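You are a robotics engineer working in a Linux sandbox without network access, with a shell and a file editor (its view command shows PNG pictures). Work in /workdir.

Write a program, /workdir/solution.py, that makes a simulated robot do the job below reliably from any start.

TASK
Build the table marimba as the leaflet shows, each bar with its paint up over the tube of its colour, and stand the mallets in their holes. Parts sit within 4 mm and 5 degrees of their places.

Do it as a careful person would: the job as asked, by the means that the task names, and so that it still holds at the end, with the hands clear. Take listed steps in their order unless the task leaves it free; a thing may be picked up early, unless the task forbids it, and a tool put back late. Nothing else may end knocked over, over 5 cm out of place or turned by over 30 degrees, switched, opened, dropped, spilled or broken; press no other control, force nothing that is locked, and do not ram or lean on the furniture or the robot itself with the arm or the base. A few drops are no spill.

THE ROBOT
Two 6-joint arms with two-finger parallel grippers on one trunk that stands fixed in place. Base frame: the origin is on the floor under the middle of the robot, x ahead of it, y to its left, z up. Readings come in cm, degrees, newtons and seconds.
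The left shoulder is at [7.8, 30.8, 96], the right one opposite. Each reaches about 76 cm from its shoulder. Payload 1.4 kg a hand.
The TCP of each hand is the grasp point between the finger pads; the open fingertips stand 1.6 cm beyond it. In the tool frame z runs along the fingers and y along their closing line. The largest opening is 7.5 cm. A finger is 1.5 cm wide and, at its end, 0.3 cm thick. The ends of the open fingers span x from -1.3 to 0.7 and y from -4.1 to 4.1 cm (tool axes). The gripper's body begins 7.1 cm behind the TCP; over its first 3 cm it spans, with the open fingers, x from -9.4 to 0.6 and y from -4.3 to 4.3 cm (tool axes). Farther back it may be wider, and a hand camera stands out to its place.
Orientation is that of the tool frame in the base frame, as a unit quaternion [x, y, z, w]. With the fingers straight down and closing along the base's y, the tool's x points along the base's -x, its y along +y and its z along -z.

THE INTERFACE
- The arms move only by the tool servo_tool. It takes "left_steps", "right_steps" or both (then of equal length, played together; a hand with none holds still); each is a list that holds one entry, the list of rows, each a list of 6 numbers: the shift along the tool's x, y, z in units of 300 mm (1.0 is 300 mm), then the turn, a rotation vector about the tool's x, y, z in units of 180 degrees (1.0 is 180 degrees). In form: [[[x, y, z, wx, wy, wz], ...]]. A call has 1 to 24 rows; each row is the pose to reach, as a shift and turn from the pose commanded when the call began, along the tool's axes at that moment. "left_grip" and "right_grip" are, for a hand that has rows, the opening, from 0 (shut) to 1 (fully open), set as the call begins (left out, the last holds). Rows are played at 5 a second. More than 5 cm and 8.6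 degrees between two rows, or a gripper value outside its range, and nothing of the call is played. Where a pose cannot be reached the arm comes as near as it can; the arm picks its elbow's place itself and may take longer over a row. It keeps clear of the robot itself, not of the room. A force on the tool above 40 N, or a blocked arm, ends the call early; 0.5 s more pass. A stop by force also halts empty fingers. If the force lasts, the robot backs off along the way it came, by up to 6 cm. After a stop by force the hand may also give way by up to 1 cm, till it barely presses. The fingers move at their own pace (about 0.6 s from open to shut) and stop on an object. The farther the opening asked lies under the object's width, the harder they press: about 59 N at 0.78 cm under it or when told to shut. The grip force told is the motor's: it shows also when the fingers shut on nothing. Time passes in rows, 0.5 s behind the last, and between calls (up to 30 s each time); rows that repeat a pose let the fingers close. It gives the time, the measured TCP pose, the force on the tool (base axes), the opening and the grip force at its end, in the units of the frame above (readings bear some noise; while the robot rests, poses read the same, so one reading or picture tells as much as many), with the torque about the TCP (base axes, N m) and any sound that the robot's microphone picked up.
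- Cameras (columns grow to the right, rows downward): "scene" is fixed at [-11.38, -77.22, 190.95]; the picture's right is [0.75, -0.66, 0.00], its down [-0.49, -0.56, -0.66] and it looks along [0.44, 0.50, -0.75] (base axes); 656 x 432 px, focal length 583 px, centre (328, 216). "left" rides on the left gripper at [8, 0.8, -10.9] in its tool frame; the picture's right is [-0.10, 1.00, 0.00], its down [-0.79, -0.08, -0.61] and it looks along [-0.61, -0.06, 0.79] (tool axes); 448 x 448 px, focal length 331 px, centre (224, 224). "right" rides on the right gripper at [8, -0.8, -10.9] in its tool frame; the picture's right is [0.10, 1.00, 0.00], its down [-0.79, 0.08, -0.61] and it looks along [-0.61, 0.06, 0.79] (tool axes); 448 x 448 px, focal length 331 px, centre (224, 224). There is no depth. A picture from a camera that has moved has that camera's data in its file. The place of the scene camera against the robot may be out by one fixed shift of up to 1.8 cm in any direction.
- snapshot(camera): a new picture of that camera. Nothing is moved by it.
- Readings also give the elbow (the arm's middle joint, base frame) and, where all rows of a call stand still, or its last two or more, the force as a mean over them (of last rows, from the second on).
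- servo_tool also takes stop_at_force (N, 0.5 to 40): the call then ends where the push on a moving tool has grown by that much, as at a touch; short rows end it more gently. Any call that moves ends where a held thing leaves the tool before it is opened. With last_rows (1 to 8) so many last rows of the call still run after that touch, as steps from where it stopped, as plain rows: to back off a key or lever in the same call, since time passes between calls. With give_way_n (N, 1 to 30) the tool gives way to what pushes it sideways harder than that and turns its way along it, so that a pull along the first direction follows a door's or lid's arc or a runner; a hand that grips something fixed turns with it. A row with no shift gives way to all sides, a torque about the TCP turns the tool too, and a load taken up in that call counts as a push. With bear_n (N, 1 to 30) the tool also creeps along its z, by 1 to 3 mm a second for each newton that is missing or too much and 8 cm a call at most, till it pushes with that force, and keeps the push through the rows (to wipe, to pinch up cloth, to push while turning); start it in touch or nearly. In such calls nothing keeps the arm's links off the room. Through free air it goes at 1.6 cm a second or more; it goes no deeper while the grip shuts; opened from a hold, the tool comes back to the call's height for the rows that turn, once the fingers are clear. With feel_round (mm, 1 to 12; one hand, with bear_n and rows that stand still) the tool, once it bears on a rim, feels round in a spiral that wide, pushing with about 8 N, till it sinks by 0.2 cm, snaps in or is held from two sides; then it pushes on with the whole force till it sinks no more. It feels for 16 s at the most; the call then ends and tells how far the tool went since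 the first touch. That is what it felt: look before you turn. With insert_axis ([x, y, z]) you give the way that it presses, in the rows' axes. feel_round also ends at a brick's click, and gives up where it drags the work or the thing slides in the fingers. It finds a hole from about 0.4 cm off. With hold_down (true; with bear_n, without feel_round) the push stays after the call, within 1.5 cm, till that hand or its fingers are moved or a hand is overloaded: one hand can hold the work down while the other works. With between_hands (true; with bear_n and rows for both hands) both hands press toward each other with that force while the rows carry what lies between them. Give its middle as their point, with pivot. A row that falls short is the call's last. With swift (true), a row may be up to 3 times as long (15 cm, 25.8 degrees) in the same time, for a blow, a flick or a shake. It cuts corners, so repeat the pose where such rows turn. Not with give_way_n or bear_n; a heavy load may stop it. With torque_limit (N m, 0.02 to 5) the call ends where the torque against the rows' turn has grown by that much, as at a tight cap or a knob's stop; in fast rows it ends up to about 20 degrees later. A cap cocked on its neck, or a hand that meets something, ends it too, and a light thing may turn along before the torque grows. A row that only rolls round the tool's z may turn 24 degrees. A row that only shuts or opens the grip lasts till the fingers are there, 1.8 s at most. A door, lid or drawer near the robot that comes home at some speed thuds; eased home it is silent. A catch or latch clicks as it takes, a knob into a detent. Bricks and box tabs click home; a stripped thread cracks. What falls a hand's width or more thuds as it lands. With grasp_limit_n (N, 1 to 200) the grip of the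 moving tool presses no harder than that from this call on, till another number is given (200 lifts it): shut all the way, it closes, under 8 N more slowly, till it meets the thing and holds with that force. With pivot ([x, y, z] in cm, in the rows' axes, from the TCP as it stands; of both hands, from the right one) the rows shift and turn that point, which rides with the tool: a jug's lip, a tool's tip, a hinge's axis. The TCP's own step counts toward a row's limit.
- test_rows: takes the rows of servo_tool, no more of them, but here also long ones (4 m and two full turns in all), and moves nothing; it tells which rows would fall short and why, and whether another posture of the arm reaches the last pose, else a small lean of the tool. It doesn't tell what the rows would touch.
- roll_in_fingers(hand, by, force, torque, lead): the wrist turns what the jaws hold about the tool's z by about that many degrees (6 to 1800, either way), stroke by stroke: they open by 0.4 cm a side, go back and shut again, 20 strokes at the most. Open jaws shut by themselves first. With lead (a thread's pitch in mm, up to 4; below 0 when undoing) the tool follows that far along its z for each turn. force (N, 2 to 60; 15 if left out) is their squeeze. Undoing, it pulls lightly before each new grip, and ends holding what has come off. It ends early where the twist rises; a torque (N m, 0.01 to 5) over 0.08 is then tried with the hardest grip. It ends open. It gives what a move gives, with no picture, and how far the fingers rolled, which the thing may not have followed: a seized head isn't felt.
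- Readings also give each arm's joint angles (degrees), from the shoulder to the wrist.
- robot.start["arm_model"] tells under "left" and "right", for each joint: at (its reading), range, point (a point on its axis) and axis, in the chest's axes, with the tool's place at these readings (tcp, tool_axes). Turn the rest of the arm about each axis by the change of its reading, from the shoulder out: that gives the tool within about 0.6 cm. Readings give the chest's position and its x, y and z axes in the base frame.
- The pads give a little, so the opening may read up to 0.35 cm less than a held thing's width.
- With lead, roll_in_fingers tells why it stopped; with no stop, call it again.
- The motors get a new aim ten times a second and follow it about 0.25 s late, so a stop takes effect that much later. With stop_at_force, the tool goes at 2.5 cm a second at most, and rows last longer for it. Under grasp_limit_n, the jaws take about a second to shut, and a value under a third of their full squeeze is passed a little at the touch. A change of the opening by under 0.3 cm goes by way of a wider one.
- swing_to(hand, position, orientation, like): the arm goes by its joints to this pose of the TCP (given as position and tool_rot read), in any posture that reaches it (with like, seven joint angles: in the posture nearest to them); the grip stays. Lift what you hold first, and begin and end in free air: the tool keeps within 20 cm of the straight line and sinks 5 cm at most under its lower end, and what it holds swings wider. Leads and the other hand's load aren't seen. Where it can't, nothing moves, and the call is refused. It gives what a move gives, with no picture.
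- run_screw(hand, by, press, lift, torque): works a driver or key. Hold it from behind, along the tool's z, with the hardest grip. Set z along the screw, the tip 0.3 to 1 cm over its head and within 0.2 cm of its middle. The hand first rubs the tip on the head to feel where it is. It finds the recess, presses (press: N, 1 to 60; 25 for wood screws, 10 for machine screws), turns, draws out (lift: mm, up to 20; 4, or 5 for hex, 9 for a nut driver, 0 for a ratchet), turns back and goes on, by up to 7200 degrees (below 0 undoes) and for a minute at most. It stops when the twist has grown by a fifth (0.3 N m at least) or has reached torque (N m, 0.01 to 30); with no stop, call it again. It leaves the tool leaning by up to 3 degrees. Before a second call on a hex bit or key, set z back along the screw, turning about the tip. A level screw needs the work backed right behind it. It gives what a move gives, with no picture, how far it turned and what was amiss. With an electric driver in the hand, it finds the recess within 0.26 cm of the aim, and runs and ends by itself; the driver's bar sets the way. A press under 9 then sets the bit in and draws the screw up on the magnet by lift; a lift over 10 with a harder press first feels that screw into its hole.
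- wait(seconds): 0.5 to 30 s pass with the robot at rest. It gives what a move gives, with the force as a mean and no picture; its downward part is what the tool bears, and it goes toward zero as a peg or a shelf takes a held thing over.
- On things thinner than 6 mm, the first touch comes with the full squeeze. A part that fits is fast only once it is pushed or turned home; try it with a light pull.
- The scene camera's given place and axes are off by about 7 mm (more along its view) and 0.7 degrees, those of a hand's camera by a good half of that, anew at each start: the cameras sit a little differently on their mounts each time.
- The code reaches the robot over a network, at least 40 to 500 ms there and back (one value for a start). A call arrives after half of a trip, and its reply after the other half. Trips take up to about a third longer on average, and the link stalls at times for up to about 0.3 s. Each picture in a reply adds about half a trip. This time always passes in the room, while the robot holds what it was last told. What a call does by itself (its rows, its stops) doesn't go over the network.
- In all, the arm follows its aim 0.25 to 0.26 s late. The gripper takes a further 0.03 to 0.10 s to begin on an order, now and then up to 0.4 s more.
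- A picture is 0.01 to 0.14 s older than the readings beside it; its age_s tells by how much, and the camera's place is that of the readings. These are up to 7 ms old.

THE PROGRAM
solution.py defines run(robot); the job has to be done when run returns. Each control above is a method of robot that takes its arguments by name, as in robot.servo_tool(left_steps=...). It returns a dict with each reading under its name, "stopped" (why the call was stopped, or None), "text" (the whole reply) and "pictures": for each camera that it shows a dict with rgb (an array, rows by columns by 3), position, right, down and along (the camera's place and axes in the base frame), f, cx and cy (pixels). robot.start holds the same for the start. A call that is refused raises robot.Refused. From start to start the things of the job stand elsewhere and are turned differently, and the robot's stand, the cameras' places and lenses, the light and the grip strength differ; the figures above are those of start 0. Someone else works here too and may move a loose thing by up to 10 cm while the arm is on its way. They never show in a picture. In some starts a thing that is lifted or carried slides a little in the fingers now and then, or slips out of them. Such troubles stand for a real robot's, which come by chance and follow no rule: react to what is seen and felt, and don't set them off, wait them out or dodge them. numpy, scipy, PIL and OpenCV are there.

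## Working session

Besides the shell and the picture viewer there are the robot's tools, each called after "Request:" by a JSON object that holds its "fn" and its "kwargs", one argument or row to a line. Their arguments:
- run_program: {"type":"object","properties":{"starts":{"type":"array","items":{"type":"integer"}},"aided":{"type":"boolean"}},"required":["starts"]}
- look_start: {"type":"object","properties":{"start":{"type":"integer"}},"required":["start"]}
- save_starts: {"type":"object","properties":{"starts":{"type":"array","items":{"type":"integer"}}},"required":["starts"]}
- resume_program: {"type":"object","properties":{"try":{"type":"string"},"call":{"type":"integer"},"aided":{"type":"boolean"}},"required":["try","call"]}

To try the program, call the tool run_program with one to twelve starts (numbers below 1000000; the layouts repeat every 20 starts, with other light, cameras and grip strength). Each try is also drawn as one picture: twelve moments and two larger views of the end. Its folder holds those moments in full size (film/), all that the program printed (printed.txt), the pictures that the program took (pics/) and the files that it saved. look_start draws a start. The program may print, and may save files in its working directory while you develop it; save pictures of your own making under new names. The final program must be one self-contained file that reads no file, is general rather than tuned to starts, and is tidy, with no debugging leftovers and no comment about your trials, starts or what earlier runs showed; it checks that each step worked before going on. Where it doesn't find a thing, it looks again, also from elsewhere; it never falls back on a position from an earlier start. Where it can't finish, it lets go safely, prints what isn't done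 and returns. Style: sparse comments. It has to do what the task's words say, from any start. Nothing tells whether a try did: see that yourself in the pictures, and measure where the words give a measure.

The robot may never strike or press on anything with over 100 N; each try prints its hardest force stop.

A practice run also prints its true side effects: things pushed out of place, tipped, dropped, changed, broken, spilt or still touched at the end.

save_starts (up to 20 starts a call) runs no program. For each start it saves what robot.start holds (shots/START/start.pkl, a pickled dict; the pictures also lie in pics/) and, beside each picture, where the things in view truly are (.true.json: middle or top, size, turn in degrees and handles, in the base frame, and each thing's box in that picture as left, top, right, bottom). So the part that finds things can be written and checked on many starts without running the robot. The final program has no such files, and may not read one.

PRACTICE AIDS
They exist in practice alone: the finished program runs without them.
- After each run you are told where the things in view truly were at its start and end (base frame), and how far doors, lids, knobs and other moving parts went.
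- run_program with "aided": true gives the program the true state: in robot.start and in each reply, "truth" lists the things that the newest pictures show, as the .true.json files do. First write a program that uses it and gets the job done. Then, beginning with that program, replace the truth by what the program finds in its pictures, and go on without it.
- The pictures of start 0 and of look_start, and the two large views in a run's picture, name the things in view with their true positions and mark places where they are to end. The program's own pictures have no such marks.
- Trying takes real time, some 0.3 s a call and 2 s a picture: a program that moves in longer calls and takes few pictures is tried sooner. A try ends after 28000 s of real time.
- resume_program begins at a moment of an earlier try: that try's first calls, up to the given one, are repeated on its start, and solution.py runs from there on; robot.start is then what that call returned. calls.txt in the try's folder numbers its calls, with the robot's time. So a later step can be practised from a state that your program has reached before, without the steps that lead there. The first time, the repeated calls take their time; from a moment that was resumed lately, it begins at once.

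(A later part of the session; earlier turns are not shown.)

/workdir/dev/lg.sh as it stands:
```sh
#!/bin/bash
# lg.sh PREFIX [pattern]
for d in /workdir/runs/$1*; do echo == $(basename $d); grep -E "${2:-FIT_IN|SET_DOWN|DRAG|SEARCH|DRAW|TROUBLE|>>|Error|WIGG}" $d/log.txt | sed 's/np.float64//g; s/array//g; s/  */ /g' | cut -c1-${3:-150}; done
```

```bash
cd /workdir/dev; cat src/h_hands.py
```

```text
# ---------------------------------------------------------------- planning grips

Holds = namedtuple('Holds', 'poses costs widths')
Plan = namedtuple('Plan', 'score arm hold width goal', defaults=[None] * 4)
Options = namedtuple('Options', 'pose ease turn')
SPARE = 1.75  # how much wider than a part the jaws come to it


def likenesses(thing):
    """The turns that leave the thing looking the same."""
    return turn(Z, np.arange(0, 360, 180 if thing.kind in ('bar', 'rail') else 10))


def tip_drop(tilt):
    """How far the lowest point of the fingers lies under the TCP."""
    return 1.6 * np.cos(tilt * RAD) + 0.55 * abs(np.sin(tilt * RAD))


def tube_holds(k, fallen):
    top, tilt = TUBE_HEIGHT[k], np.r_[0:63:4.0, 68:181:8.0, -172:0:8.0]
    on_collar = (shift(z=top - 0.9 + 0.3 * np.cos(tilt * RAD)) @ reaching(0, tilt) @ shift(z=-0.9),
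                 np.minimum(abs(tilt - 25) / 100 + 0.15 * (tilt < 0), 0.5), np.full(len(tilt), 2 * COLLAR_RADIUS))
    on_body = shift(z=1.1) @ reaching(0, np.arange(124, 261, 8)) @ shift(z=-0.9), np.full(18, 0.6), np.full(18, 3.38 - 0.1 * k)
    roll, short = grid([90, -90], [0, 0.4, 0.8])
    on_ends = shift(z=top / 2) @ turn(Y, 90) @ turn(Z, roll) @ shift(z=-short), 0.4 + short / 4, np.full(6, top)
    kinds = [on_ends, on_body, on_collar][2 if not fallen else 0 if top < FULL_OPENING - 0.5 else 1:]
    return Holds(*map(np.concatenate, zip(*kinds)))


def holds(thing):
    """Hand poses in the thing's frame, what speaks against each, and how wide the thing is between the jaws."""
    if thing.kind == 'tube':
        return tube_holds(thing.number, thing.fallen)
    if thing.kind == 'bar':
        tilt, back = grid(np.arange(0, 51, 5.0), np.arange(0, BAR_LENGTH[thing.number] / 2 - 2, 1.25))
        return Holds(shift(-back, 0, 0.2 + tip_drop(tilt)) @ reaching(0, tilt), abs(tilt - 25) / 100 + back / 25, np.full(len(tilt), BAR_WIDTH))
    tilt, low, short = grid(np.arange(64, 96, 5.0), [0, 1.5, 3, 3.6], [0.5, 1.15])
    blind = MALLET_HALF - low > 7  # the hand's camera does not see the tip
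    costs = (tilt - 64) / 120 + 0.45 * blind + (low > 3) / 20 + 0.3 * (short > 1)
    return Holds(shift(z=-low) @ reaching(0, tilt) @ shift(z=-short), costs, np.full(len(tilt), 1.0))


def pin_holds(side):
    heading, tilt = grid(np.arange(-45, 46, 7.5), np.arange(16, 68, 3.0))
    on_pin = shift(0, side * END_PIN, FELT_TOP + 0.3 + tip_drop(tilt)) @ turn(Z, heading) @ shift(-0.8 * np.sin(tilt * RAD))
    return Holds(on_pin @ reaching(0, tilt), abs(tilt - 30) / 150 + abs(heading) / 300, 0.3)


class Planner(Rig):
    def ease(self, arm, poses, obstacles, opening, ground=5):
        """From 0 to 1: how well the arm can work at each pose; below 0 where it cannot."""
        flat = poses.reshape(-1, 4, 4)
        q, room = arm.solve(flat)
        score = np.minimum(np.minimum(room, arm.solve(shift(z=2.5) @ flat)[1] + 1) / 12 - 0.1, 1)
        i = np.nonzero(score > 0)[0]
        if len(i):
            gaps = np.min([self.clearance(arm, shift(z=up) @ flat[i], obstacles, opening, ground=ground) for up in (0, 1.5)], 0)
            score[i] = np.minimum(score[i], gaps / 0.8 - 0.1) * (1 - abs(q[i, 4:]).sum(1) / 1500)
        return score.reshape(poses.shape[:-2])

    def options(self, thing, T, obstacles, spare=SPARE, lift=0.0):
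        """For each arm and hold: how well it suits the thing at a pose, and which likeness of the thing suits it best."""
        alike, (grips, _, widths) = likenesses(thing), holds(thing)
        poses = (shift(z=lift) @ T @ alike)[:, None] @ grips
        slopes = abs(poses[..., Z, Y])
        ease = np.full((2, *slopes.shape), -1.0)
        for width in set(widths):
            chosen = (widths == width) & (slopes < (0.75 if thing.fallen else 0.25))
            for k, arm in enumerate(self.arms):
                ease[k, chosen] = self.ease(arm, poses[chosen], obstacles, min(width + spare, FULL_OPENING)) * (1 - slopes[chosen] ** 2)
        return Options(T, ease.max(1), alike[ease.argmax(1)])

    def link(self, thing, here, there):
        """The best way to take the thing at one pose and to let go of it at another; its score is below 0 if there is none."""
        grips, costs, widths = holds(thing)
        least = np.minimum(here.ease, there.ease)
        scores = np.where(least > 0, least * (1 + 0.1 * (here.ease + there.ease) - costs), -1)
        k = np.unravel_index(scores.argmax(), scores.shape)
        return Plan(scores[k], self.arms[k[0]], here.turn[k] @ grips[k[1]], widths[k[1]], there.pose @ there.turn[k] @ inv(here.turn[k]))

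    def free_spots(self, thing, obstacles):
        """Poses on the table with room all round, in the part of it where the job's things lay."""
        lying = {'bar': np.eye(4), 'mallet': turn(Y, 87.5), 'tube': turn(Y, 87 - 1.3 * thing.number)}[thing.kind]
        stances = turn(Z, np.arange(0, 180 if thing.kind == 'bar' else 360, 15)) @ lying
        points = thing.shape.outline(np.array([0, 99.0, 0]))[0]
        if thing.kind == 'tube':
            stances = np.r_[[np.eye(4)] * 8, stances[:len(stances) * thing.fallen]]
        stances = shift(z=-place(stances, points)[..., Z].min(1)) @ stances
        x, y, k = grid(np.arange(30, 62, 2.0), np.arange(-60, 70, 2.0), np.arange(len(stances)))
        poses = self.table.world() @ shift(x, y) @ stances[k]
        points = place(poses, points[::8])
        inside = (points[..., :2] @ self.region[:, :2].T + self.region[:, 2]).max((1, 2)) < 0
        room = np.min([obstacles.distance(points[inside] + [0, 0, up], 0) for up in (0, 4, 8)], 0)
        return RANDOM.permutation(poses[inside][room > 1.6])[:1500]

    def stopover(self, thing, here, there, keep_free, dead_end=-1.0):
        """The best first step to a spot on the table from which the thing can go on to its place.

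        A spot from which it cannot go on scores dead_end.
        """
        obstacles, best = self.obstacles([thing]), Plan(-1)
        spots = self.free_spots(thing, Solids.join([obstacles, keep_free]))
        if here.ease.max() <= 0 or not len(spots):
            return best
        sides = turn(Z, [-60, -30, 0, 30, 60, 180] if thing.kind == 'tube' else [0, 180])
        grips, costs, _ = holds(thing)
        grips = (spots[:, None] @ sides)[:, :, None] @ grips[::3]
        handy = (abs(grips[..., Z, Y]) < 0.25) & (grips[..., Z, Z] < -0.6)
        reach = np.array([(arm.solve(grips)[1] * handy).max(1).clip(0, 20) / 20 for arm in self.arms])
        worths = (np.maximum.reduceat(o.ease.clip(0) * (1 - costs), range(0, len(costs), 3), 1) for o in (here, there))
        come, go = ((reach * worth[:, None]).max((0, 2)) for worth in worths)
        detour = (norm(spots[:, :3, 3] - here.pose[:3, 3]) + norm(spots[:, :3, 3] - there.pose[:3, 3])) / 400
        promise = np.minimum(come, np.maximum(go, dead_end)) * (1 - detour) * RANDOM.uniform(0.6, 1, len(spots))
        for tried, k in enumerate(np.argsort(-promise)[:150]):
            midway = self.options(thing, spots[k], obstacles)
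            first = self.link(thing, here, midway)
            score = min(first.score, max(self.link(thing, midway, there).score, dead_end)) * (1 - detour[k])
            if score > best.score:
                best = first._replace(score=score)
            if best.score > max(0.9 - tried / 60, 0.25):
                break
        return best

    def pin_plan(self, rail, goal):
        """Holds on the rail's end pins for both hands."""
        obstacles, plans = self.obstacles([rail]), []
        for arm in self.arms:
            grips, costs, width = pin_holds(arm.side)
            here, there = (self.ease(arm, T @ grips, obstacles, width + SPARE) for T in (rail.world(), goal))
            least = np.minimum(here, there)
            scores = np.where(least > 0, least * (1 + 0.1 * (here + there) - costs), -1)
            plans.append(Plan(scores.max(), arm, grips[scores.argmax()], width, goal))
        return plans


# ---------------------------------------------------------------- taking and putting

Seat = namedtuple('Seat', 'pose entry release')  # in the frame; the heights over it at which the part enters and is let go


def seat_of(kind, k):
    if kind == 'tube':
        return Seat(shift(0, SLOT_Y[k], SHELF_TOP + COLLAR - TUBE_HEIGHT[k]), TUBE_HEIGHT[k] - COLLAR, 1.6)
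    if kind == 'bar':
        return Seat(shift(0, SLOT_Y[k], BOARD_TOP + FELT_TOP), PIN_TOP - FELT_TOP, 1.0)
    side = 1 - 2 * k
    if kind == 'rail':
        slant = np.arctan2(DOWEL_X[1] - DOWEL_X[-1], 2 * BOARD_Y) / RAD
        return Seat(shift(side * (DOWEL_X[1] + DOWEL_X[-1]) / 2, 0, BOARD_TOP) @ turn(Z, -side * slant), DOWEL_TOP - BOARD_TOP, 0.0)
    return Seat(shift(0, side * BOARD_Y, BOARD_TOP + MALLET_HALF - MALLET_DEPTH), MALLET_DEPTH, 0.0)


class Hands(Planner):
    def hover(self, arm, T, height):
        """The pose raised by the height, or by as much of it as the arm can reach."""
        poses = shift(z=np.linspace(height, 0, 9)) @ T
        return poses[(arm.solve(poses)[1] > 1).argmax()]

    def watch(self, arm, thing):
        """Looks, and makes sure that the thing is about where it was."""
        before = thing.world()
        if thing not in self.look(arm, [] if arm.held or thing.fallen else [thing]):
            raise Trouble(f'the {thing.name} is not in sight')
        if gap_between(before, thing.world())[0] > 1.5:
            raise Trouble(f'the {thing.name} has moved')

    def inspect(self, arms):
        """Makes sure that the hands still hold their things, and measures how. Returns all that the hands' cameras saw."""
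        return sum((self.inspect_hand(arm, arm.held, arm.held.match) for arm in arms), [])

    def inspect_hand(self, arm, held, match):
        if abs(arm.opening - self.width + 0.1) > 0.12 + 0.1 * self.width:
            raise Trouble(f'the {held.name} is not between the fingers')
        held.slide((0.04, 0.01, 0.04), 0.7 if held.kind == 'rail' else (0.15, 0.7, 0.15))
        for scale, least in ((0, match - 0.15), (1, 0), (2.5, 0)):
            held.slide(scale * np.array([0.3, 0.03, 0.3]), scale * np.array([1, 4, 1]))
            seen = self.look(arm)
            if held in seen and held.match > least:
                return seen
            say('  RELOOK', held.name, match, held.match)
        raise Trouble(f'the {held.name} is not in sight')

    def lift(self, thing, arms, there):
        """Lifts the held thing straight up till it is clear of what it lay on or in."""
        heights = np.arange(2, 9)
        points = place(shift(z=heights) @ there, thing.shape.outline(np.array([99.0, 0, 0]))[0])
        height = heights[(self.obstacles(self.rail_ends).distance(points, 0) > 0.6).argmax()]
        self.glide({arm: self.hover(arm, arm.pose(), height) for arm in arms}, 1)

    def take(self, thing, plans):
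        self.load, self.width, self.doubted = thing, plans[0].width, [thing]
        if len(plans) == 1:
            self.take_turn(plans[0].arm)
        for plan in plans:
            self.travel(plan.arm, self.hover(plan.arm, thing.world() @ plan.hold, 5), plan.width + SPARE)
        thing.nudge(0.3, 1)
        for height, pace in ((2.2, 1.5), (0.9, 1), (0, 0.5)):
            for plan in plans:
                self.watch(plan.arm, thing)
            goals = {plan.arm: shift(z=height) @ thing.world() @ plan.hold for plan in plans}
            self.glide(goals, pace)
        if thing.kind == 'mallet':
            self.glide(goals, push=(0, 0, -1))  # the fingertips must get well past the middle of the thin shaft
        elif max(gap_between(arm.pose(), goal)[0] for arm, goal in goals.items()) > 0.35:
            self.glide(goals)
        self.grip({plan.arm: 0 for plan in plans})
        there, thing.found, self.origin = thing.world(), False, (thing.parent, thing.T)
        for plan, held in zip(plans, self.rail_ends if thing.kind == 'rail' else [thing]):
            askew = log(inv(plan.arm.pose()) @ there @ plan.hold) * [1, 0, 1, thing.kind == 'rail', 1, thing.kind == 'rail']
            held.set_on(plan.arm.hand, exp(askew) @ inv(plan.hold), 0, 0)
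            held.slide((0.2, 0.1, 0.2), (1.5, 3, 1.5))
            plan.arm.held, held.match = held, 0.0
        self.lift(thing, [plan.arm for plan in plans], there)
        self.inspect([plan.arm for plan in plans])

    def lower(self, arms, seat, heights, pace, press=0.0, offsets=(0, 0)):
        poses = self.frame.world() @ shift(*np.transpose(offsets), np.array(heights)) @ seat.pose
        rolls = np.array([log(inv(self.frame.world() @ seat.pose) @ arm.held.world())[3 + Y] for arm in arms])
        rolls -= rolls.mean()  # two hands cannot twist a rail
        self.glide({arm: poses @ turn(Y, roll) @ inv(arm.held.T) for arm, roll in zip(arms, rolls)}, pace, (0, 0, -press))

    def misses(self, arms, seat):
        """From where the held things' holes or tips belong to where they are, in the frame's axes."""
        return np.concatenate([place(inv(self.frame.world()) @ a.held.world(), a.held.shape.probes) - place(seat.pose, a.held.shape.probes)
                               for a in arms])

    def line_up(self, arms, seat):
        self.frame.nudge(0.05, 0.1)
        for height in (1.0, 0.65, 0.45, 0.45):
            self.lower(arms, seat, seat.entry + height, 0.5)
            self.expect_frame(self.inspect(arms))
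            say('  hover', height, self.misses(arms, seat).ravel())
            if height < 1 and norm(self.misses(arms, seat)[:, :2]).max() < 0.16:
                break

    def expect_frame(self, seen):
        if not any(self.frame in (thing, thing.parent) for thing in seen):
            self.doubted.append(self.frame)
            raise Trouble('the frame is not in sight')

    def insert(self, arms, seat):
        """Lines the part up over its seat by sight and lowers it. If it won't go in, tries beside that place."""
        for attempt, aside in enumerate([(0, 0), (0, 0), (0.35, 0), (-0.35, 0), (0, -0.3), (0, 0.3), (0.6, 0), (-0.6, 0)]):
            aim = seat._replace(pose=shift(*aside) @ seat.pose)
            self.line_up(arms, aim)
            self.lower(arms, aim, seat.entry - 0.3, 0.25)
            for depth, offsets in ((0.4, (0, 0)), (0.6, np.r_[ring(0.3, 0, 6)[:, :2], [[0, 0]]])):
                self.lower(arms, aim, seat.entry - depth, 0.4, 1.2, offsets)
                self.inspect(arms)
                say('  DOWN' if len(offsets) == 2 else '  WIGGLE', arms[0].held.name, attempt, (self.misses(arms, seat) - [0, 0, seat.entry]).ravel(), [a.force for a in arms])
                heights = self.misses(arms, seat)[:, Z]
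                if heights.max() < seat.entry - 0.45:
                    self.lower(arms, seat, min(seat.release, heights.min()), 0.6, 0.0 if seat.release else 0.8)
                    say('  DEEP', self.misses(arms, seat).ravel(), [a.force for a in arms])
                    return
        raise Trouble(f'the {arms[0].held.name} does not go in')

    def let_go(self, thing, arms, parent, T, move, rotate):
        """Opens the hands and draws them back. The thing is expected at a pose on its parent."""
        self.grip({arm: self.width + (0.9 if thing.kind == 'bar' else 1.3) for arm in arms})
        for arm in arms:
            arm.held.found, arm.held = False, None
        thing.set_on(parent, T, move, rotate)
        self.glide({arm: self.raised(arm, arm.pose() @ shift(z=-5 if thing.kind == 'mallet' else -2.5), arm.pose()[Z, 3] + 2.5) for arm in arms})

    def carry(self, arms, goal):
        """Brings the held thing to just above a pose."""
        if arms[0].held.kind == 'rail':
            start, top = arms[0].held.world(), shift(z=1.5) @ goal
            low, high = sorted((start, top), key=lambda T: T[Z, 3])
            corner = shift(-1, 0, high[Z, 3] - low[Z, 3]) @ low
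            way = np.concatenate([between(a, b, eased(int(gap_between(a, b)[0] / 1.5) + 1)) for a, b in ((start, corner), (corner, top))])
            fade = np.linspace(1, 0, len(way))
            self.follow({arm: arm.solve(way @ exp(np.outer(fade, log(inv(start) @ arm.held.world()))) @ inv(arm.held.T))[0] for arm in arms})
        else:
            self.travel(arms[0], self.hover(arms[0], goal @ inv(arms[0].held.T), 1.8))
        for arm in arms:
            arm.held.slide((0.15, 0.05, 0.15), (0.7, 2, 0.7))

    def lay(self, thing, arms, parent, T):
        """Lowers the held thing to a pose on the table or the frame, and lets go."""
        for height, pace in ((0.6, 1.5), (-0.1, 0.4)):
            for arm in arms:
                self.look(arm)
            self.glide({arm: shift(z=height) @ parent.world() @ T @ inv(arm.held.T) for arm in arms}, pace)
        astray = (inv(parent.world()) @ arms[0].held.world() - T)[:2, 3]
        thing.fallen = lean_of(T) > 1 or abs(T[Z, 3]) > 0.1
        self.let_go(thing, arms, parent, shift(*astray) @ T, *((0.3, 4) if thing.fallen else ((0.3, 0.3, 0.03), (0.2, 0.2, 2))))

    def set_down(self, thing, plan):
        self.take(thing, [plan])
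        self.carry([plan.arm], plan.goal)
        self.inspect([plan.arm])
        self.lay(thing, [plan.arm], self.table, inv(self.table.world()) @ plan.goal)
        self.watch(plan.arm, thing)

    def fit_in(self, thing, plans, seat):
        arms = [plan.arm for plan in plans]
        seat = seat._replace(pose=inv(self.frame.world()) @ plans[0].goal)
        self.take(thing, plans)
        self.carry(arms, self.frame.world() @ shift(z=seat.entry) @ seat.pose)
        self.expect_frame(self.inspect(arms))
        self.insert(arms, seat)
        self.frame.nudge(0.1, 0.2)
        thing.fallen = False
        self.let_go(thing, arms, self.frame, seat.pose, (0.08, 0.08, 0.6), (1.5, 1.5, 0.3))
        for arm in arms:
            self.watch(arm, thing)
        say('RESULT', thing.name, log(inv(seat.pose) @ thing.T))
```

```bash
cd /workdir/dev; cat src/g_motion.py
```

```text
# ---------------------------------------------------------------- moving

GAP = 2.2  # what a travelling arm keeps from all else


class Trouble(Exception):
    """A step did not work as planned."""


class Lost(Trouble):
    """A thing cannot be found."""


class Blocked(Trouble):
    """There is no free way to a pose."""


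def eased(count):
    t = np.arange(1, count + 1) / count
    return (t + t * t * (3 - 2 * t)) / 2


def gap_between(A, B):
    d = log(inv(A) @ B)
    return norm(d[..., :3]), norm(d[..., 3:])


def mileage(poses):
    shifts, turns = gap_between(poses[:-1], poses[1:])
    return np.r_[0, np.cumsum(np.maximum(shifts, turns / 2))]


class Rig(Finder):
    def play(self, moves, grips=None):
        """Plays commanded poses, {arm: stack}. Returns False if the robot stopped short."""
        length = max(map(len, moves.values()))
        ways = {arm: np.concatenate([[arm.command], way] + [way[-1:]] * (length - len(way))) for arm, way in moves.items()}
        splits = np.ceil(np.max([np.array(gap_between(w[:-1], w[1:])) / [[4.6], [8]] for w in ways.values()], (0, 1)) + 1e-6)
        ways = {arm: np.concatenate([between(a, b, np.arange(1, n + 1) / n) for a, b, n in zip(w, w[1:], splits)])
                for arm, w in ways.items()}
        for rows in np.array_split(np.arange(int(splits.sum())), np.ceil(splits.sum() / 24)):
            call = {arm.name + '_steps': [(log(inv(arm.command) @ way[rows]) / np.repeat([30, 180], 3)).tolist()]
                    for arm, way in ways.items()}
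            call.update({arm.name + '_grip': float(np.clip(w / FULL_OPENING, 0, 1)) for arm, w in (grips or {}).items()})
            reply = self.robot.servo_tool(**call)
            short = bool(reply['stopped']) or 'as far as' in reply['text'] or 'now the measured' in reply['text']
            for arm in self.arms:
                arm.read(reply)
                if arm in ways:
                    arm.command, arm.gain = (tool_pose(reply, arm.name), 0.8) if short else (ways[arm][rows[-1]], arm.gain)
            if short:
                return False
        return True

    def follow(self, paths, grips=None, push=(0, 0, 0)):
        """Follows paths of true joint angles, {arm: stack}, pushing with a force."""
        if not self.play({arm: arm.commands(path, push) for arm, path in paths.items()}, grips):
            raise Trouble('an arm was stopped on its way')
        for arm, path in paths.items():
            if not np.any(push) and not (arm.held and len(paths) > 1):
                arm.trim(path[-1])

    def glide(self, goals, pace=1.5, push=(0, 0, 0)):
        """Moves hands along straight lines, through one goal or a list of them."""
        goals = {arm: np.concatenate([[arm.pose()], np.reshape(g, (-1, 4, 4))]) for arm, g in goals.items()}
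        counts = np.max([np.array(gap_between(g[:-1], g[1:])) / [[pace], [3 * pace]] for g in goals.values()], (0, 1))
        paths = {}
        for arm, g in goals.items():
            paths[arm], room = arm.solve(np.concatenate([between(a, b, eased(int(n) + 2)) for a, b, n in zip(g, g[1:], counts)]))
            if room.min() < min(0, arm.solve(g[0])[1] - 0.5):
                raise Trouble(f'the {arm.name} arm cannot reach that far')
        self.follow(paths, push=push)

    def grip(self, grips):
        self.play({arm: np.array([arm.command] * 3) for arm in grips}, grips)

    def obstacles(self, but=()):
        things = [t for t in self.known(but) if not any(t is arm.held for arm in self.arms)]
        return Solids.join([t.shape.fences.moved(t.world()) for t in things])

    def clearance(self, arm, poses, obstacles, opening=None, load=None, ground=1):
        """The gap between the arm, with its load, and all else, at each hand pose."""
        centres, radii = arm.balls(poses, opening)
        if load:
            points = load.shape.outline(np.array([99.0, 0, 0]))[0][::5]
            centres = np.concatenate([centres, place(poses @ load.T, points)], 1)
            radii = np.r_[radii, np.zeros(len(points))]
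        return np.minimum(obstacles.distance(centres, radii), ground * ((centres[..., Z] - radii).min(1) - self.table.T[Z, 3]))

    def apart(self, arm, poses, other_pose=None):
        """The gap to the other arm."""
        other = self.arms[arm is self.arms[0]]
        mine, theirs = arm.balls(poses), other.balls((other.pose() if other_pose is None else other_pose).reshape(-1, 4, 4))
        a, b = np.nonzero(mine[1])[0], np.nonzero(theirs[1])[0]
        return (norm(mine[0][:, a, None] - theirs[0][:, None, b]) - mine[1][a, None] - theirs[1][b]).min((1, 2))

    def raised(self, arm, T, height):
        """The pose lifted to a height, and drawn in toward the shoulder as far as the reach demands."""
        inward = unit((arm.base - T)[:3, 3] * [1, 1, 0])
        poses = shift(*(np.outer([0, 1, 2, 4, 6, 9, -3, -6], inward) + [0, 0, max(height - T[Z, 3], 0)]).T) @ T
        ok = arm.solve(poses)[1] > 1
        return poses[ok.argmax()] if ok.any() else T

    def ways(self, arm, stops, swing):
        """Paths of joint angles through the stops over ever higher tops, in straight lines or in one swing."""
        def straight(*poses):
            return np.concatenate([arm.solve(between(a, b, np.linspace(0, 1, 2 + int(mileage(np.array([a, b]))[1]))))[0]
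                                   for a, b in zip(poses, poses[1:])])

        start, goal = stops[0], stops[-1]
        for height in [0, *np.arange(min(start[Z, 3], goal[Z, 3]) + 2.5, 106, 2.5)]:
            tops = [self.raised(arm, T, height) for T in stops]
            up, down = straight(start, tops[0]), straight(tops[-1], goal)
            steps = int(abs(down[0] - up[-1]) @ [1, 1, 0.7, 0.4, 0.3, 0.2]) + 2
            yield np.r_[up, np.linspace(up[-1], down[0], steps) if swing else straight(*tops), down]

    def lack(self, arm, path, obstacles, opening):
        """The room that the arm lacks at each point of a path. Near the ends it may be as close to things as it is there."""
        poses = arm.at(path)
        way, (x, _, z) = mileage(poses), poses[:, :3, 3].T
        gaps, room = self.clearance(arm, poses, obstacles, opening, arm.held), arm.solve(poses)[1]
        wanted = np.minimum(gaps[0] + 0.3 * np.maximum(way - 3, 0), gaps[-1] + 0.3 * np.maximum(way[-1] - way - 3, 0)).clip(None, GAP)
        lacks = (wanted - gaps, 2 - self.apart(arm, poses), min(room[0], room[-1], 1) - 0.5 - room, z - 114,
                 x - max(x[0], x[-1], self.frame.T[X, 3]) - 3, min(x[0], x[-1], self.frame.T[X, 3] - 18 if arm.held else 25) - x - 1)
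        return np.max(lacks, 0).clip(0)

    def skim(self, arm, path, obstacles):
        """The path lowered as far as the things under it allow, so that a load has not far to fall."""
        poses = arm.at(path)
        free, lowest = np.arange(1, len(path) - 1), poses[:, Z, 3].copy()
        while len(free):
            lower = shift(z=lowest[free] - 0.6 - poses[free, Z, 3]) @ poses[free]
            gaps = np.minimum(self.clearance(arm, lower, obstacles, load=arm.held), self.apart(arm, lower))
            free = free[(gaps > GAP - 0.3) & (arm.solve(lower)[1] > 1)]
            lowest[free] -= 0.6
        level = mileage(shift(z=-poses[:, Z, 3]) @ poses)
        heights = np.minimum((lowest - 2.5 * abs(level[:, None] - level)).max(1), poses[:, Z, 3])
        return arm.solve(shift(z=heights - poses[:, Z, 3]) @ poses)[0]

    def low_route(self, arm, goal, obstacles):
        """Of the free ways in straight lines, the one that keeps the load lowest, or None."""
        def risk(path):
            poses = arm.at(path)
            return np.diff(mileage(poses)) @ (poses[1:, Z, 3] - poses[:, Z, 3].min() + 2)

        start, paths = arm.pose(), []
        for via in [[]] + [[shift(-back) @ T] for T in between(start, goal, [0.35, 0.7, 1]) for back in (5, 11, 17)]:
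            free = (p for p in self.ways(arm, [start, *via, goal], False) if self.lack(arm, p, obstacles, arm.opening).max() < 0.15)
            paths += [self.skim(arm, path, obstacles) for path in itertools.islice(free, 1)]
        return min(paths, key=risk, default=None)

    def route(self, arm, goal, opening):
        """A path of joint angles to the goal that keeps clear of everything, or None. The best plain path is bent till it does."""
        obstacles = self.obstacles()
        best, lack = self.low_route(arm, goal, obstacles) if arm.held else None, np.array([np.inf])
        if best is not None:
            return best
        judge = partial(self.lack, arm, obstacles=obstacles, opening=max(arm.opening, opening or 0))
        for path in self.ways(arm, [arm.pose(), goal], True):
            best, lack = min((best, lack), (path, judge(path)), key=lambda p: (p[1] ** 2).sum())
            if lack.max() < 0.15:
                break
        t = np.linspace(0, 1, len(best))
        for _ in range(250):
            if lack.max() < 0.15:
                break
            worst, width = np.clip(RANDOM.choice(t, p=lack / lack.sum()), 0.03, 0.97), RANDOM.uniform(0.15, 0.7)
            bump = np.interp(t, [max(worst - width, 0), worst, min(worst + width, 1)], [0, 1, 0])
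            path = best + np.outer(bump, RANDOM.normal(size=6) * [3, 4, 6, 6, 5, 8] * RANDOM.uniform(0.3, 1.3))
            best, lack = min((best, lack), (path, judge(path)), key=lambda p: (p[1] ** 2).sum())
        if lack.max() < 0.9:
            return self.skim(arm, best, obstacles) if arm.held else best

    def travel(self, arm, goal, opening=None):
        path = self.route(arm, goal, opening) if arm.solve(goal)[1] > 0 else None
        if path is None:
            raise Blocked(f'no free way for the {arm.name} arm')
        way = mileage(arm.at(path))
        speed = np.minimum(np.minimum(way, way[-1] - way) / 1.6 + 1.3, 2.4 if arm.held else 3.2)
        time = np.r_[0, np.cumsum(np.diff(way) / speed[1:] + 1e-9)]
        moments = np.linspace(0, time[-1], int(time[-1]) + 2)[1:]
        self.follow({arm: np.array([np.interp(moments, time, q) for q in path.T]).T}, None if opening is None else {arm: opening})

    def park(self, arm):
        goal = shift(30, 42 * arm.side, 100) @ reaching(15 * arm.side, 0)
        if gap_between(arm.pose(), goal)[0] > 5:
            self.travel(arm, goal)

    def take_turn(self, arm):
        self.park(self.arms[arm is self.arms[0]])

    def look_from(self, arm, T, wanted):
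        self.take_turn(arm)
        with suppress(Blocked):
            self.travel(arm, T, 0)
            return self.look(arm, wanted)
        return []

    def view_from(self, arm, x, y, z, tilt, wanted):
        heading = np.arctan2(y - arm.base[Y, 3], x - arm.base[X, 3]) / RAD * 0.6
        poses = shift(x, y, z) @ reaching(heading, np.arange(tilt, 60))
        return self.look_from(arm, poses[(arm.solve(poses)[1] > 4).argmax()], wanted)

    def peek(self, point, distance, wanted, swing=0.0):
        """Looks at a point from a distance, with the arm that can do so best."""
        heading, tilt = grid(np.arange(-60, 61, 15), np.arange(-30, 41, 10))
        obstacles, best = self.obstacles(), (0, None, None)
        for arm in self.arms:
            to_point = point - arm.base[:3, 3]
            attitudes = reaching(np.arctan2(to_point[Y], to_point[X]) / RAD + heading, tilt)
            poses = shift(*point) @ attitudes @ shift(*-place(arm.mount, [0, -0.2 * distance, distance]))
            scores = np.minimum(arm.solve(poses)[1] / 10, 1) * (self.clearance(arm, poses, obstacles, 0, ground=0.5) > 2)
            scores *= 1 - abs(heading - swing) / 200 - abs(tilt + 10) / 150 - norm(arm.pose()[:3, 3] - point) / 400
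            if scores.max() > best[0]:
                best = scores.max(), arm, poses[scores.argmax()]
        return self.look_from(*best[1:], wanted) if best[1] else []

    def confirm(self, thing):
        """Looks at a fallen thing from two more sides, as one picture tells its height and slant badly."""
        middle = place(thing.world(), thing.shape.solids.balls[0, :3])
        for swing in (50, -50):
            self.peek(middle, 23, [], swing)
        find = self.locate(thing)
        thing.fallen = not find.straight
        return find.witnesses > 1

    def search(self, thing):
        """Looks for the thing: round where it was last, then all over the table."""
        near = [partial(self.peek, thing.world()[:3, 3], distance, [thing], swing) for distance, swing in ((26, 0), (34, 40), (34, -40))]
        far = [partial(self.view_from, *view, [thing]) for view in sum(self.viewpoints(), [])]
        self.sights.clear()
        for look in near * bool(thing.parent) + far:
            if thing in look() and (not thing.fallen or self.confirm(thing)):
                return
            thing.found, thing.fallen = False, thing is not self.frame
        raise Lost(f'the {thing.name} is nowhere to be seen')

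    def missing(self):
        return [t for t in self.things if not t.found]

    def viewpoints(self):
        """Arms and hand places (x, y, z, tilt) that together show the table, the most telling ones first."""
        x0, y0 = self.frame.T[:2, 3] if self.frame.found else (62, 3)
        rounds = (((-10, 14, 97, 10), (-24, 10, 95, -5), (-26, 36, 97, -5), (-10, 35, 94, 5)),
                  ((-31, 20, 94, -12), (-30, 46, 94, -12), (-18, 50, 96, 0), (-18, 25, 97, 0), (-4, 28, 95, 20), (-18, 0, 99, 0)),
                  ((-12, 48, 100, 15), (-33, 33, 101, -15), (-32, 4, 98, -15), (-8, 5, 100, 25), (-22, 56, 102, 0)))
        return [[(arm, x0 + x, y0 + y * arm.side, z, tilt) for arm in self.arms[::-1] for x, y, z, tilt in views] for views in rounds]

    def survey(self):
        for arm in self.arms:
            self.digest(arm, View(self.robot.start['pictures'][arm.name]), [])
        self.view_from(self.arms[1], 47, -9, 100, 5, [self.frame])
        first, *later = self.viewpoints()
        for view in first:
            self.view_from(*view, self.missing())
        for view in later[0][::-1] + later[1]:
            if self.missing():
                self.view_from(*view, self.missing())
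```

```bash
cd /workdir/dev; cat src/f_world.py
```

```text
# ---------------------------------------------------------------- seeing

TABLE_TINT = np.array([0.04, 0.03, -0.07], np.float32)
ON_REST = shift(z=MALLET_LEVEL) @ turn(Y, 90)
YAWS = {'frame': np.arange(-40, 41, 4), 'tube': [0], 'rail': np.arange(-90, 90, 2)}
ANYWHERE = (3, 3, 0.03), (0.2, 0.2, 10)  # the doubt about a first guess on the table
TUMBLES = {  # how a part may lie after a fall
    'tube': turn(Y, [0, 180, 25, 60, 85, 110, 150]),
    'mallet': turn(Y, [88, 70, 110, 50, 130]),
    'bar': turn(Y, [0, 0, 0, 18, 18, 42, 42]) @ turn(X, [0, 180, 90, 0, 180, 0, 180]),
    'rail': turn(X, [0, 0, 0, 15, -15]) @ turn(Y, [0, 90, -90, 0, 0]),
}


class World:
    def __init__(self, robot):
        self.robot, self.belief = robot, Belief()
        self.arms = [Arm(self.belief, robot.start, name) for name in ('left', 'right')]
        self.table = Node(self.belief, None, shift(z=74.5), spread((0, 0, 1.5), 0))
        self.frame = Thing(self.belief, 'frame', 0, frame_shape())
        self.tubes = [Thing(self.belief, 'tube', k, tube_shape(k)) for k in range(8)]
        self.rails = [Thing(self.belief, 'rail', k, rail_shape()) for k in range(2)]
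        self.bars = [Thing(self.belief, 'bar', k, bar_shape(k)) for k in range(8)]
        self.mallets = [Thing(self.belief, 'mallet', k, mallet_shape()) for k in range(2)]
        self.rests = [Thing(self.belief, 'rest', k, rest_shape()) for k in range(2)]
        self.things = [self.frame, *self.tubes, *self.rails, *self.bars, *self.mallets, *self.rests]
        self.rail_ends = [Thing(self.belief, 'rail', 0, rail_shape([arm.side])) for arm in self.arms]
        self.sights = deque(maxlen=3)  # the last views, each with the table's pose in it
        self.tints, self.region, self.doubted = {}, None, []
        self.load, self.width, self.origin = None, 0.0, None  # the part in hand, its width there, and where it was taken

    def known(self, but=()):
        return [t for t in self.things + self.rail_ends if t.found and t not in but]

    def look(self, arm, wanted=()):
        """Takes a picture and updates all that it shows. Returns the things that it showed for certain."""
        picture = self.robot.snapshot(camera=arm.name)['pictures'][arm.name]
        arm.moved_to(camera_pose(picture) @ inv(arm.mount))
        return self.digest(arm, View(picture), wanted)

    def digest(self, arm, view, wanted):
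        self.find_fingers(arm, view)
        self.balance(arm, view)
        seen, eye = [], inv(arm.camera.world())
        shares = {t: view.shows(place(eye @ t.world(), t.shape.edges[::4, 0] if len(t.shape.edges) else t.shape.spots)).mean()
                  for t in self.known()}
        for thing in sorted(shares, key=lambda t: (t is not self.frame, norm((eye @ t.world())[:3, 3]))):
            if shares[thing] > 0.02 and self.measure(arm, view, thing):
                seen.append(thing)
        self.sights.append((view, inv(arm.camera.world()) @ self.table.world()))
        for thing in wanted:
            if thing not in seen and self.seek(arm, view, thing, seen):
                seen.append(thing)
        return seen

    def find_fingers(self, arm, view):
        """The fingers in the picture tell where the camera sits on the hand."""
        fingers = finger_shape(arm.opening)
        if arm.fingers_seen < 8 and arm.opening > 4 and not arm.held:
            A, doubt = self.belief.link(arm.hand, arm.camera)
            fit = view.fit(fingers, inv(arm.camera.T), doubt, Solids())
            if fit and fit.edges > 0.45:
                self.belief.learn(A, doubt, fit)
                arm.fingers_seen += 1
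        view.fingers = fingers.solids.moved(inv(arm.camera.T), 0.1)
        for points in np.split(fingers.skin, [8, 15, 23, 30]):
            view.cover(place(inv(arm.camera.T), points))
        view.maps.clear()

    def blinds(self, arm, view, thing=None):
        eye = inv(arm.camera.world())
        return Solids.join([view.fingers] + [t.shape.solids.moved(eye @ t.world()) for t in self.known([thing])])

    def relief(self, but=()):
        """A function that gives the height of what stands on the table at points (x, y)."""
        solids = Solids.join([t.shape.solids.moved(inv(self.table.world()) @ t.world()) for t in self.known(but)])
        heights = solids.tops(np.c_[tuple(grid(np.arange(0, 110, 0.5), np.arange(-95, 95, 0.5)))]).reshape(220, 380)
        return lambda x, y: heights[(2 * x + 0.5).astype(int).clip(0, 219), (2 * y + 190.5).astype(int).clip(0, 379)]

    def on_table(self, arm, view, step, height=0.0):
        """Points of a grid above the table that lie in the picture."""
        x, y = grid(np.arange(24, 86, step), np.arange(-70, 70, step))
        points = np.c_[x, y, np.full(len(x), height)]
        seen = place(inv(arm.camera.world()) @ self.table.world(), points)
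        ok = view.shows(seen) & (norm(seen) < 75)
        return points[ok], seen[ok]

    def balance(self, arm, view):
        """Colours are judged against that of the table."""
        points, seen = self.on_table(arm, view, 1.5)
        seen = seen[(points[:, X] > 36) & (points[:, X] < 76) & (abs(points[:, Y]) < 48)]
        seen = seen[~self.blinds(arm, view).hide(seen)]
        if len(seen) > 60 or arm.name not in self.tints:
            samples = view.image[view.index(seen)] if len(seen) > 60 else view.image[view.free > 0]
            self.tints[arm.name] = np.median(np.log(samples), 0) - TABLE_TINT
        view.tint = self.tints[arm.name]

    def believable(self, fit):
        return bool(fit and fit.length > 15 and fit.surprise < 40 and fit.edges + 0.1 * min(fit.colour, 0) > 0.36 + 1.2 / fit.length ** 0.5)

    def convincing(self, fit):
        return (self.believable(fit) and fit.length > 45 and min(fit.colour, fit.paint) > 0
                and fit.edges + 0.2 * fit.colour > 0.55 + 2.2 / fit.length ** 0.5)

    def measure(self, arm, view, thing):
        A, doubt = self.belief.link(thing, arm.camera)
        fit = view.fit(thing.shape, inv(arm.camera.world()) @ thing.world(), doubt, self.blinds(arm, view, thing))
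        if self.believable(fit):
            self.belief.learn(A, doubt, fit)
            thing.match = fit.edges
            return fit

    def guesses(self, arm, view, thing, seen):
        """The few poses, set straight on the table, at which the thing's colours fit the picture best."""
        camera, shape = inv(self.table.world()) @ arm.camera.world(), thing.shape
        stance, round_one = ON_REST if thing.kind == 'mallet' else np.eye(4), thing.kind == 'tube'
        points = self.on_table(arm, view, 0.5 if round_one else 0.8, shape.spots[:, Z].max() * round_one)[0]
        points = points[norm(points - camera[:3, 3]) < (70 if thing is self.frame else 55)]
        if len(points):
            taken = Solids.join([t.shape.fences.moved(inv(self.table.world()) @ t.world()) for t in seen if t.kind == thing.kind])
            points = points[taken.distance((points * [1, 1, 0] + stance[:3, 3] + [0, 0, 0.3])[:, None], 0) > 1]
        x, y, _ = points.T
        grow = 7 if thing is self.frame else 1
        places = shift(x, y) @ turn(Z, np.arctan2(y - camera[Y, 3], x - camera[X, 3]) / RAD * round_one)
        found = []
        for T in turn(Z, YAWS.get(thing.kind, np.arange(0, 360, 6))) @ stance:
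            far_off = shift(150, 0, -250) @ T
            spots = np.nonzero(~shape.solids.moved(far_off).hide(place(far_off, shape.spots)))[0]
            rare = spots[shape.colours[spots] == shape.colours[spots[:1]]] if thing is not self.frame else spots
            poses = inv(camera) @ places @ T
            poses = poses[view.colour_score(shape, rare[::max(1, len(rare) // 4)], poses, grow) > 0.5]
            scores = (view.colour_score(shape, spots, poses, grow) + 0.3 * view.colour_score(shape, spots, poses).clip(0)) / max(len(spots), 8)
            found += zip(scores[scores > 0.3], poses[scores > 0.3])
        poses, best = camera @ np.reshape([T for _, T in sorted(found, key=lambda f: -f[0])], (-1, 4, 4)), []
        while len(poses) and len(best) < 3:
            best.append(poses[0])
            poses = poses[norm(poses[:, :2, 3] - poses[0, :2, 3]) > 2]
        return best

    def crowded(self, thing, T):
        """Whether another thing is already at the pose."""
        middle = place(T, thing.shape.solids.balls[:1, :3])
        return any(t.kind == thing.kind and norm(t.world()[:3, 3] - T[:3, 3]) < 1.1
                   or thing.fallen and t.shape.solids.moved(t.world()).distance(middle[None], 0)[0] < -0.1 for t in self.known([thing]))

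    def seek(self, arm, view, thing, seen):
        """Looks anywhere in the picture for the thing, set straight on the table."""
        eye = inv(arm.camera.world())
        others = Solids.join([view.fingers] + [t.shape.solids.moved(eye @ t.world()) for t in seen])
        before, best = (thing.parent, thing.T, thing.found, self.belief.P.copy()), (0, None, None)
        for T in self.guesses(arm, view, thing, seen):
            thing.set_on(self.table, T, *ANYWHERE)
            fit = view.fit(thing.shape, eye @ thing.world(), self.belief.link(thing, arm.camera)[1], others, seeded=True)
            if self.convincing(fit) and fit.spots >= 0.24 * len(thing.shape.spots) and not self.crowded(thing, thing.world() @ exp(fit.twist)):
                best = max(best, (fit.edges + 0.4 * fit.colour, T, fit), key=lambda b: b[0])
        thing.parent, thing.T, thing.found, self.belief.P = before
        if best[2]:
            thing.set_on(self.table, best[1], *ANYWHERE)
            self.belief.learn(*self.belief.link(thing, arm.camera), best[2])
        return bool(best[2])


Find = namedtuple('Find', 'score where witnesses straight')


class Traces:
    """Where some views show the two colours of a thing and no known thing explains them. Poses are in the table's frame."""

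    def __init__(self, thing, sights, others, relief, front):
        self.thing, self.relief, self.front = thing, relief, front
        self.surface, self.normals = thing.shape.solids.surface(211)
        self.kinds = 1 - thing.shape.painted(*self.surface.T)
        self.solids = Solids.join([shape.solids.moved(T) for shape, T in others])
        self.sights = []
        for view, eye in sights:
            solids, charts = self.solids.moved(eye), []
            for name, radius in zip(thing.shape.colours[[0, -1]], (1.1, 1.7)):
                explained = np.zeros(view.free.shape, np.uint8)
                points = np.concatenate([place(eye @ T, shape.spots[shape.colours == name]) for shape, T in others])
                for point in points[view.shows(points, -20) & (solids.free_share(points) > 0.97)]:
                    cv2.circle(explained, view.project(point).astype(int).tolist(), int(view.f * radius / point[Z]), 1, -1)
                charts.append(cv2.GaussianBlur(np.clip(view.colour(name), -0.7, 1 - 0.9 * explained), (0, 0), 1.5))
            v, u = grid(*(np.arange(1.5, n, 4) for n in view.free.shape))
            depths = 99 * solids.free_share(99 * view.rays(np.c_[u, v])).reshape(len(view.free) // 4, -1)
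            self.sights.append((view, eye, np.array(charts), depths))

    def misfit(self, poses):
        """How far the thing would float, sink into the table, or lie before its front edge."""
        x, y, z = np.moveaxis(place(poses, self.surface[::7]), -1, 0)
        return ((z - self.relief(x, y)).min(1) - 0.9).clip(0) + (-0.3 - z.min(1)).clip(0) + (self.front - x.mean(1)).clip(0)

    def cover(self, poses, step=1):
        """How much of its colours the thing would cover at each pose. Some of both counts more than much of one."""
        total, kinds = -self.misfit(poses), self.kinds[::step]
        for view, eye, charts, depths in self.sights:
            points, outward = place(eye @ poses, self.surface[::step]), self.normals[::step] @ (eye @ poses)[:, :3, :3].swapaxes(1, 2)
            v, u = view.index(points)
            areas = (-points * outward).sum(-1).clip(0) * (points[..., Z] < depths[v // 4, u // 4] + 0.5) / norm(points).clip(15) ** 3
            covered = charts[kinds, v, u] * areas @ np.eye(2)[kinds] * 300 * step
            total += (covered / np.sqrt(abs(covered) + 1)).sum(1)
        return total

    def scatter(self, count=5000):
        """Random poses at which a point of the thing lies on a pixel of its colour."""
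        poses = [np.eye(4)]
        for (view, eye, charts, _), kind in itertools.product(self.sights, (0, 1)):
            pixels, camera = np.argwhere(charts[kind] > 0.4)[:, ::-1], inv(eye)
            if len(pixels):
                rays = view.rays(RANDOM.choice(pixels, count)) @ camera[:3, :3].T
                far = (22 * RANDOM.random(count) ** 1.5 - camera[Z, 3]) / rays[:, Z]
                attitudes = turn(Z, RANDOM.uniform(0, 360, count)) @ RANDOM.choice(TUMBLES[self.thing.kind], count)
                points = RANDOM.choice(self.surface[self.kinds == kind], count)
                tries = shift(*(camera[:3, 3] + rays * far[:, None]).T) @ attitudes @ shift(*-points.T)
                poses += list(tries[(far > 8) & (far < 55) & (self.misfit(tries) < 0.5)])
        return np.array(poses)

    def likeliest(self):
        """A few unlike poses that cover most, bred from the scattered ones."""
        *middle, size = self.thing.shape.solids.balls[0]
        poses, centre = self.scatter(), shift(*middle)
        for keep, scale, step in ((150, 1, 5), (100, 1, 3), (60, 0.8, 3), (40, 0.7, 2), (24, 0.6, 2), (16, 0.5, 1), (10, 0.4, 1), (7, 0.3, 1), (5, 0, 1)):
            scores, best = self.cover(poses, step), []
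            marks = np.c_[(poses @ centre)[:, :3, 3], 3 * poses[:, :3, Z]]
            for _ in range(keep):
                best.append(scores.argmax())
                apart = norm(marks - marks[best[-1]])
                scores -= 99 * (apart < 1.8) + (apart < 6) * 2 / keep
            steps = RANDOM.normal(size=(1500 // keep, keep, 6)) * scale * np.repeat([0.7, 40 / size], 3)
            poses = np.r_[poses[best], poses[best * len(steps)] @ centre @ exp(steps.reshape(-1, 6)) @ inv(centre)]
        return poses[:keep]

    def fit(self, T, doubt):
        """Fits the thing's edges to all the views, near a pose. Returns the better pose, and how well each view agrees."""
        sights = sorted(self.sights, key=lambda sight: norm((sight[1] @ T)[:3, 3]))
        for _ in range(2):
            merits, left = [], doubt
            for view, eye, *_ in sights:
                wide = left + spread(0.25, 1)
                fit = view.fit(self.thing.shape, eye @ T, wide, Solids.join([view.fingers, self.solids.moved(eye)]), seeded=True)
                if fit and fit.length > 15:
                    merits.append(max(min(fit.length, 150) ** 0.5 * (fit.edges - 0.5) - fit.surprise / 15, -3))
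                    gain = left @ np.linalg.inv(wide) * (merits[-1] > -1)
                    T, left = T @ exp(gain @ fit.twist), left - gain @ (wide - fit.doubt) @ gain.T
            if max(merits, default=-9) < 0:
                break
            doubt = np.linalg.inv(np.linalg.inv(doubt) + np.linalg.inv(left + spread(0.3, 3)))
        return T, np.array(merits)


class Finder(World):
    """Finds things that have fallen, and may lie in any way, from the last views together."""

    def candidates(self, thing, traces, guesses):
        """Where the thing may be: each time what it is on, its pose there, and the doubt about its place and attitude."""
        loose = [*traces.likeliest(), *[thing.T] * (thing.parent is self.table)]
        flat = [shift(*T[:2, 3]) @ turn(Z, yaw_of(T)) for T in loose if lean_of(T) < 25 and T[Z, 3] < 2.5 and thing.kind != 'mallet']
        seats = [seat_of(thing.kind, k).pose for k in range(8 if thing.kind in ('tube', 'bar') else 2)]
        if thing.kind == 'tube':
            seats = [shift(z=height - TUBE_HEIGHT[thing.number]) @ T for T, height in zip(seats, TUBE_HEIGHT)]
        return ([(self.table, T, 1.5, 14) for T in loose] + [(self.table, T, *ANYWHERE) for T in [*guesses, *flat]]
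                + [(self.frame, T, (0.15, 0.15, 0.3), 1.5) for T in seats])

    def locate(self, thing, guesses=()):
        """Sets the thing where the views agree best, if anywhere."""
        others = [(t.shape, inv(self.table.world()) @ t.world()) for t in self.known([thing])]
        traces, best = Traces(thing, self.sights, others, self.relief([thing]), self.frame.T[X, 3] - 34), Find(2, None, 0, False)
        self.dbg, self.traces = [], traces
        for parent, T, move, rotate in self.candidates(thing, traces, guesses):
            base, plain = inv(self.table.world()) @ parent.world(), np.min(rotate) < 2
            if traces.cover((base @ T)[None])[0] > 0:
                T, merits = traces.fit(base @ T, thing.level_doubt(move, rotate, T))
                cover = traces.cover(T[None])[0]
                score = (merits.sum() + cover / 2) * (1.15 if plain else 1)
                self.dbg.append((score, T, [cover, *merits], np.min(rotate)))
                if score > best.score and min(cover, merits.sum()) > 0.3 and not self.crowded(thing, self.table.world() @ T):
                    where = parent, inv(base) @ T, np.minimum(move, 0.4), np.minimum(rotate, 4)
                    best = Find(score, where, (merits > 0.7).sum(), plain and parent is self.table)
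        thing.found = bool(best.where)
        if thing.found:
            thing.set_on(*best.where)
        say('LOCATE', thing.name, thing.found and (thing.world()[:3, 3], round(lean_of(thing.world()))), best[2:], [(round(float(s), 1), np.round(m, 1).tolist(), float(r)) for s, T, m, r in sorted(self.dbg, key=lambda d: -d[0])[:3]])
        return best

    def seek(self, arm, view, thing, seen):
        if not thing.fallen:
            return super().seek(arm, view, thing, seen)
        return bool(self.locate(thing, self.guesses(arm, view, thing, seen)).where)
```

```bash
cd /workdir/dev; cat q0.py; cat top.py | head -60; ./lg.sh 023_start19 'DRAG|SET_DOWN|TROUBLE|FIT_IN|SEARCH' 150 | tail -30
```

```text
import sys,pickle,time,glob
exec(open('/workdir/dev/m.py').read()); exec(open('/workdir/dev/hooks.py').read()); DEV['offline']=True
def say(*a): print(*a)
class R: pass
_r=R(); _r.start=pickle.load(open('/workdir/shots/0/start.pkl','rb'))
def ck(run,n):
    w=Builder(_r); set_state(w,pickle.load(open(f'/workdir/runs/{run}/ck/{n}.pkl','rb'))); return w
exec(open('/workdir/dev/q0.py').read())
def top(w,extra=()):
    im=np.full((560,880,3),255,np.uint8); P=lambda p:np.c_[440-p[:,1]*8,560-(p[:,0]-25)*8].astype(np.int32)
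    for t in w.known():
        for k in range(len(t.shape.skin)//8 if t.kind in('frame',) else 1):
            pts=t.shape.skin if t.kind!='frame' else None
        if t.kind=='frame':
            e=place(t.world(),t.shape.edges[:,0])
            for p in P(e): cv2.circle(im,p.tolist(),0,(0,0,0),-1)
        else:
            cv2.polylines(im,[cv2.convexHull(P(place(t.world(),t.shape.skin)))],True,(200,0,0),1); cv2.putText(im,t.name[:3],P(t.world()[None,:3,3])[0].tolist(),0,.4,(0,0,200))
    for x in range(30,95,10): cv2.putText(im,str(x),(2,int(560-(x-25)*8)),0,.4,(0,120,0))
    for pts in extra: cv2.polylines(im,[P(pts)],False,(0,160,0),1)
    return im
if __name__=='__main__':
    cv2.imwrite('/workdir/tmp/a.png',np.vstack([top(ck(sys.argv[1],n)) for n in sys.argv[2:]]))
[494 t=733] SET_DOWN orange bar at [ 65.71 -37.01 74.36] yaw 40 right score 0.25 tilt 40 hold [-1.25 0. 1.78] goal [48. -8. 74.36] yaw 105
[508 t=757] TROUBLE dropped on purpose ['set_down:1424', '_c:1870', 'carry:1408', 'travel:1074', 'cut:1868']
[510 t=760] SEARCH orange bar
[512 t=764] SET_DOWN orange bar at [ 42.26 -10.71 74.36] yaw 103 right score 0.28 tilt 35 hold [-6.25 0. 1.83] goal [46. -8. 74.36] yaw -60
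[532 t=799] FIT_IN orange bar at [46.08 -7.78 74.38] left score 0.30 tilt 30 hold [-1.25 0. 1.86] goal [59.44 11.49 87.41] yaw 4
[556 t=835] DRAG green bar at [76.6 25.68 74.32] yaw 105 score 0.06 n 4 push -1.3 tilt 53 q [ 3. 82. 23. 25. -21. -77.] -> [74.77 24.84] 125
[564 t=853] SEARCH green bar
[566 t=857] DRAG green bar at [74.79 25.04 74.37] yaw 118 score 0.06 n 4 push -1.3 tilt 49 q [ 3. 73. 40. 22. -20. -78.] -> [73.21 23.79] 138
[574 t=873] SEARCH green bar
[576 t=877] DRAG green bar at [72.86 23.89 74.38] yaw 134 score 0.07 n 4 push -1.3 tilt 41 q [ 3. 73. 32. 34. -5. 24.] -> [71.68 22.26] 154
[584 t=895] SEARCH green bar
[589 t=904] TROUBLE no way to mount the green bar
[591 t=909] SEARCH green bar
[593 t=911] TROUBLE no way to mount the green bar
[595 t=915] SEARCH green bar
[597 t=916] TROUBLE no way to mount the green bar
[599 t=921] SEARCH green bar
[601 t=922] TROUBLE no way to mount the green bar
[603 t=926] SEARCH green bar
[605 t=927] TROUBLE no way to mount the green bar
[607 t=931] SEARCH green bar
[609 t=933] TROUBLE no way to mount the green bar
[611 t=937] SEARCH green bar
[613 t=938] TROUBLE no way to mount the green bar
[615 t=942] SEARCH green bar
[617 t=943] TROUBLE no way to mount the green bar
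[619 t=948] SEARCH green bar
[621 t=949] TROUBLE no way to mount the green bar
[623 t=953] SEARCH green bar
[625 t=954] TROUBLE no way to mount the green bar
```

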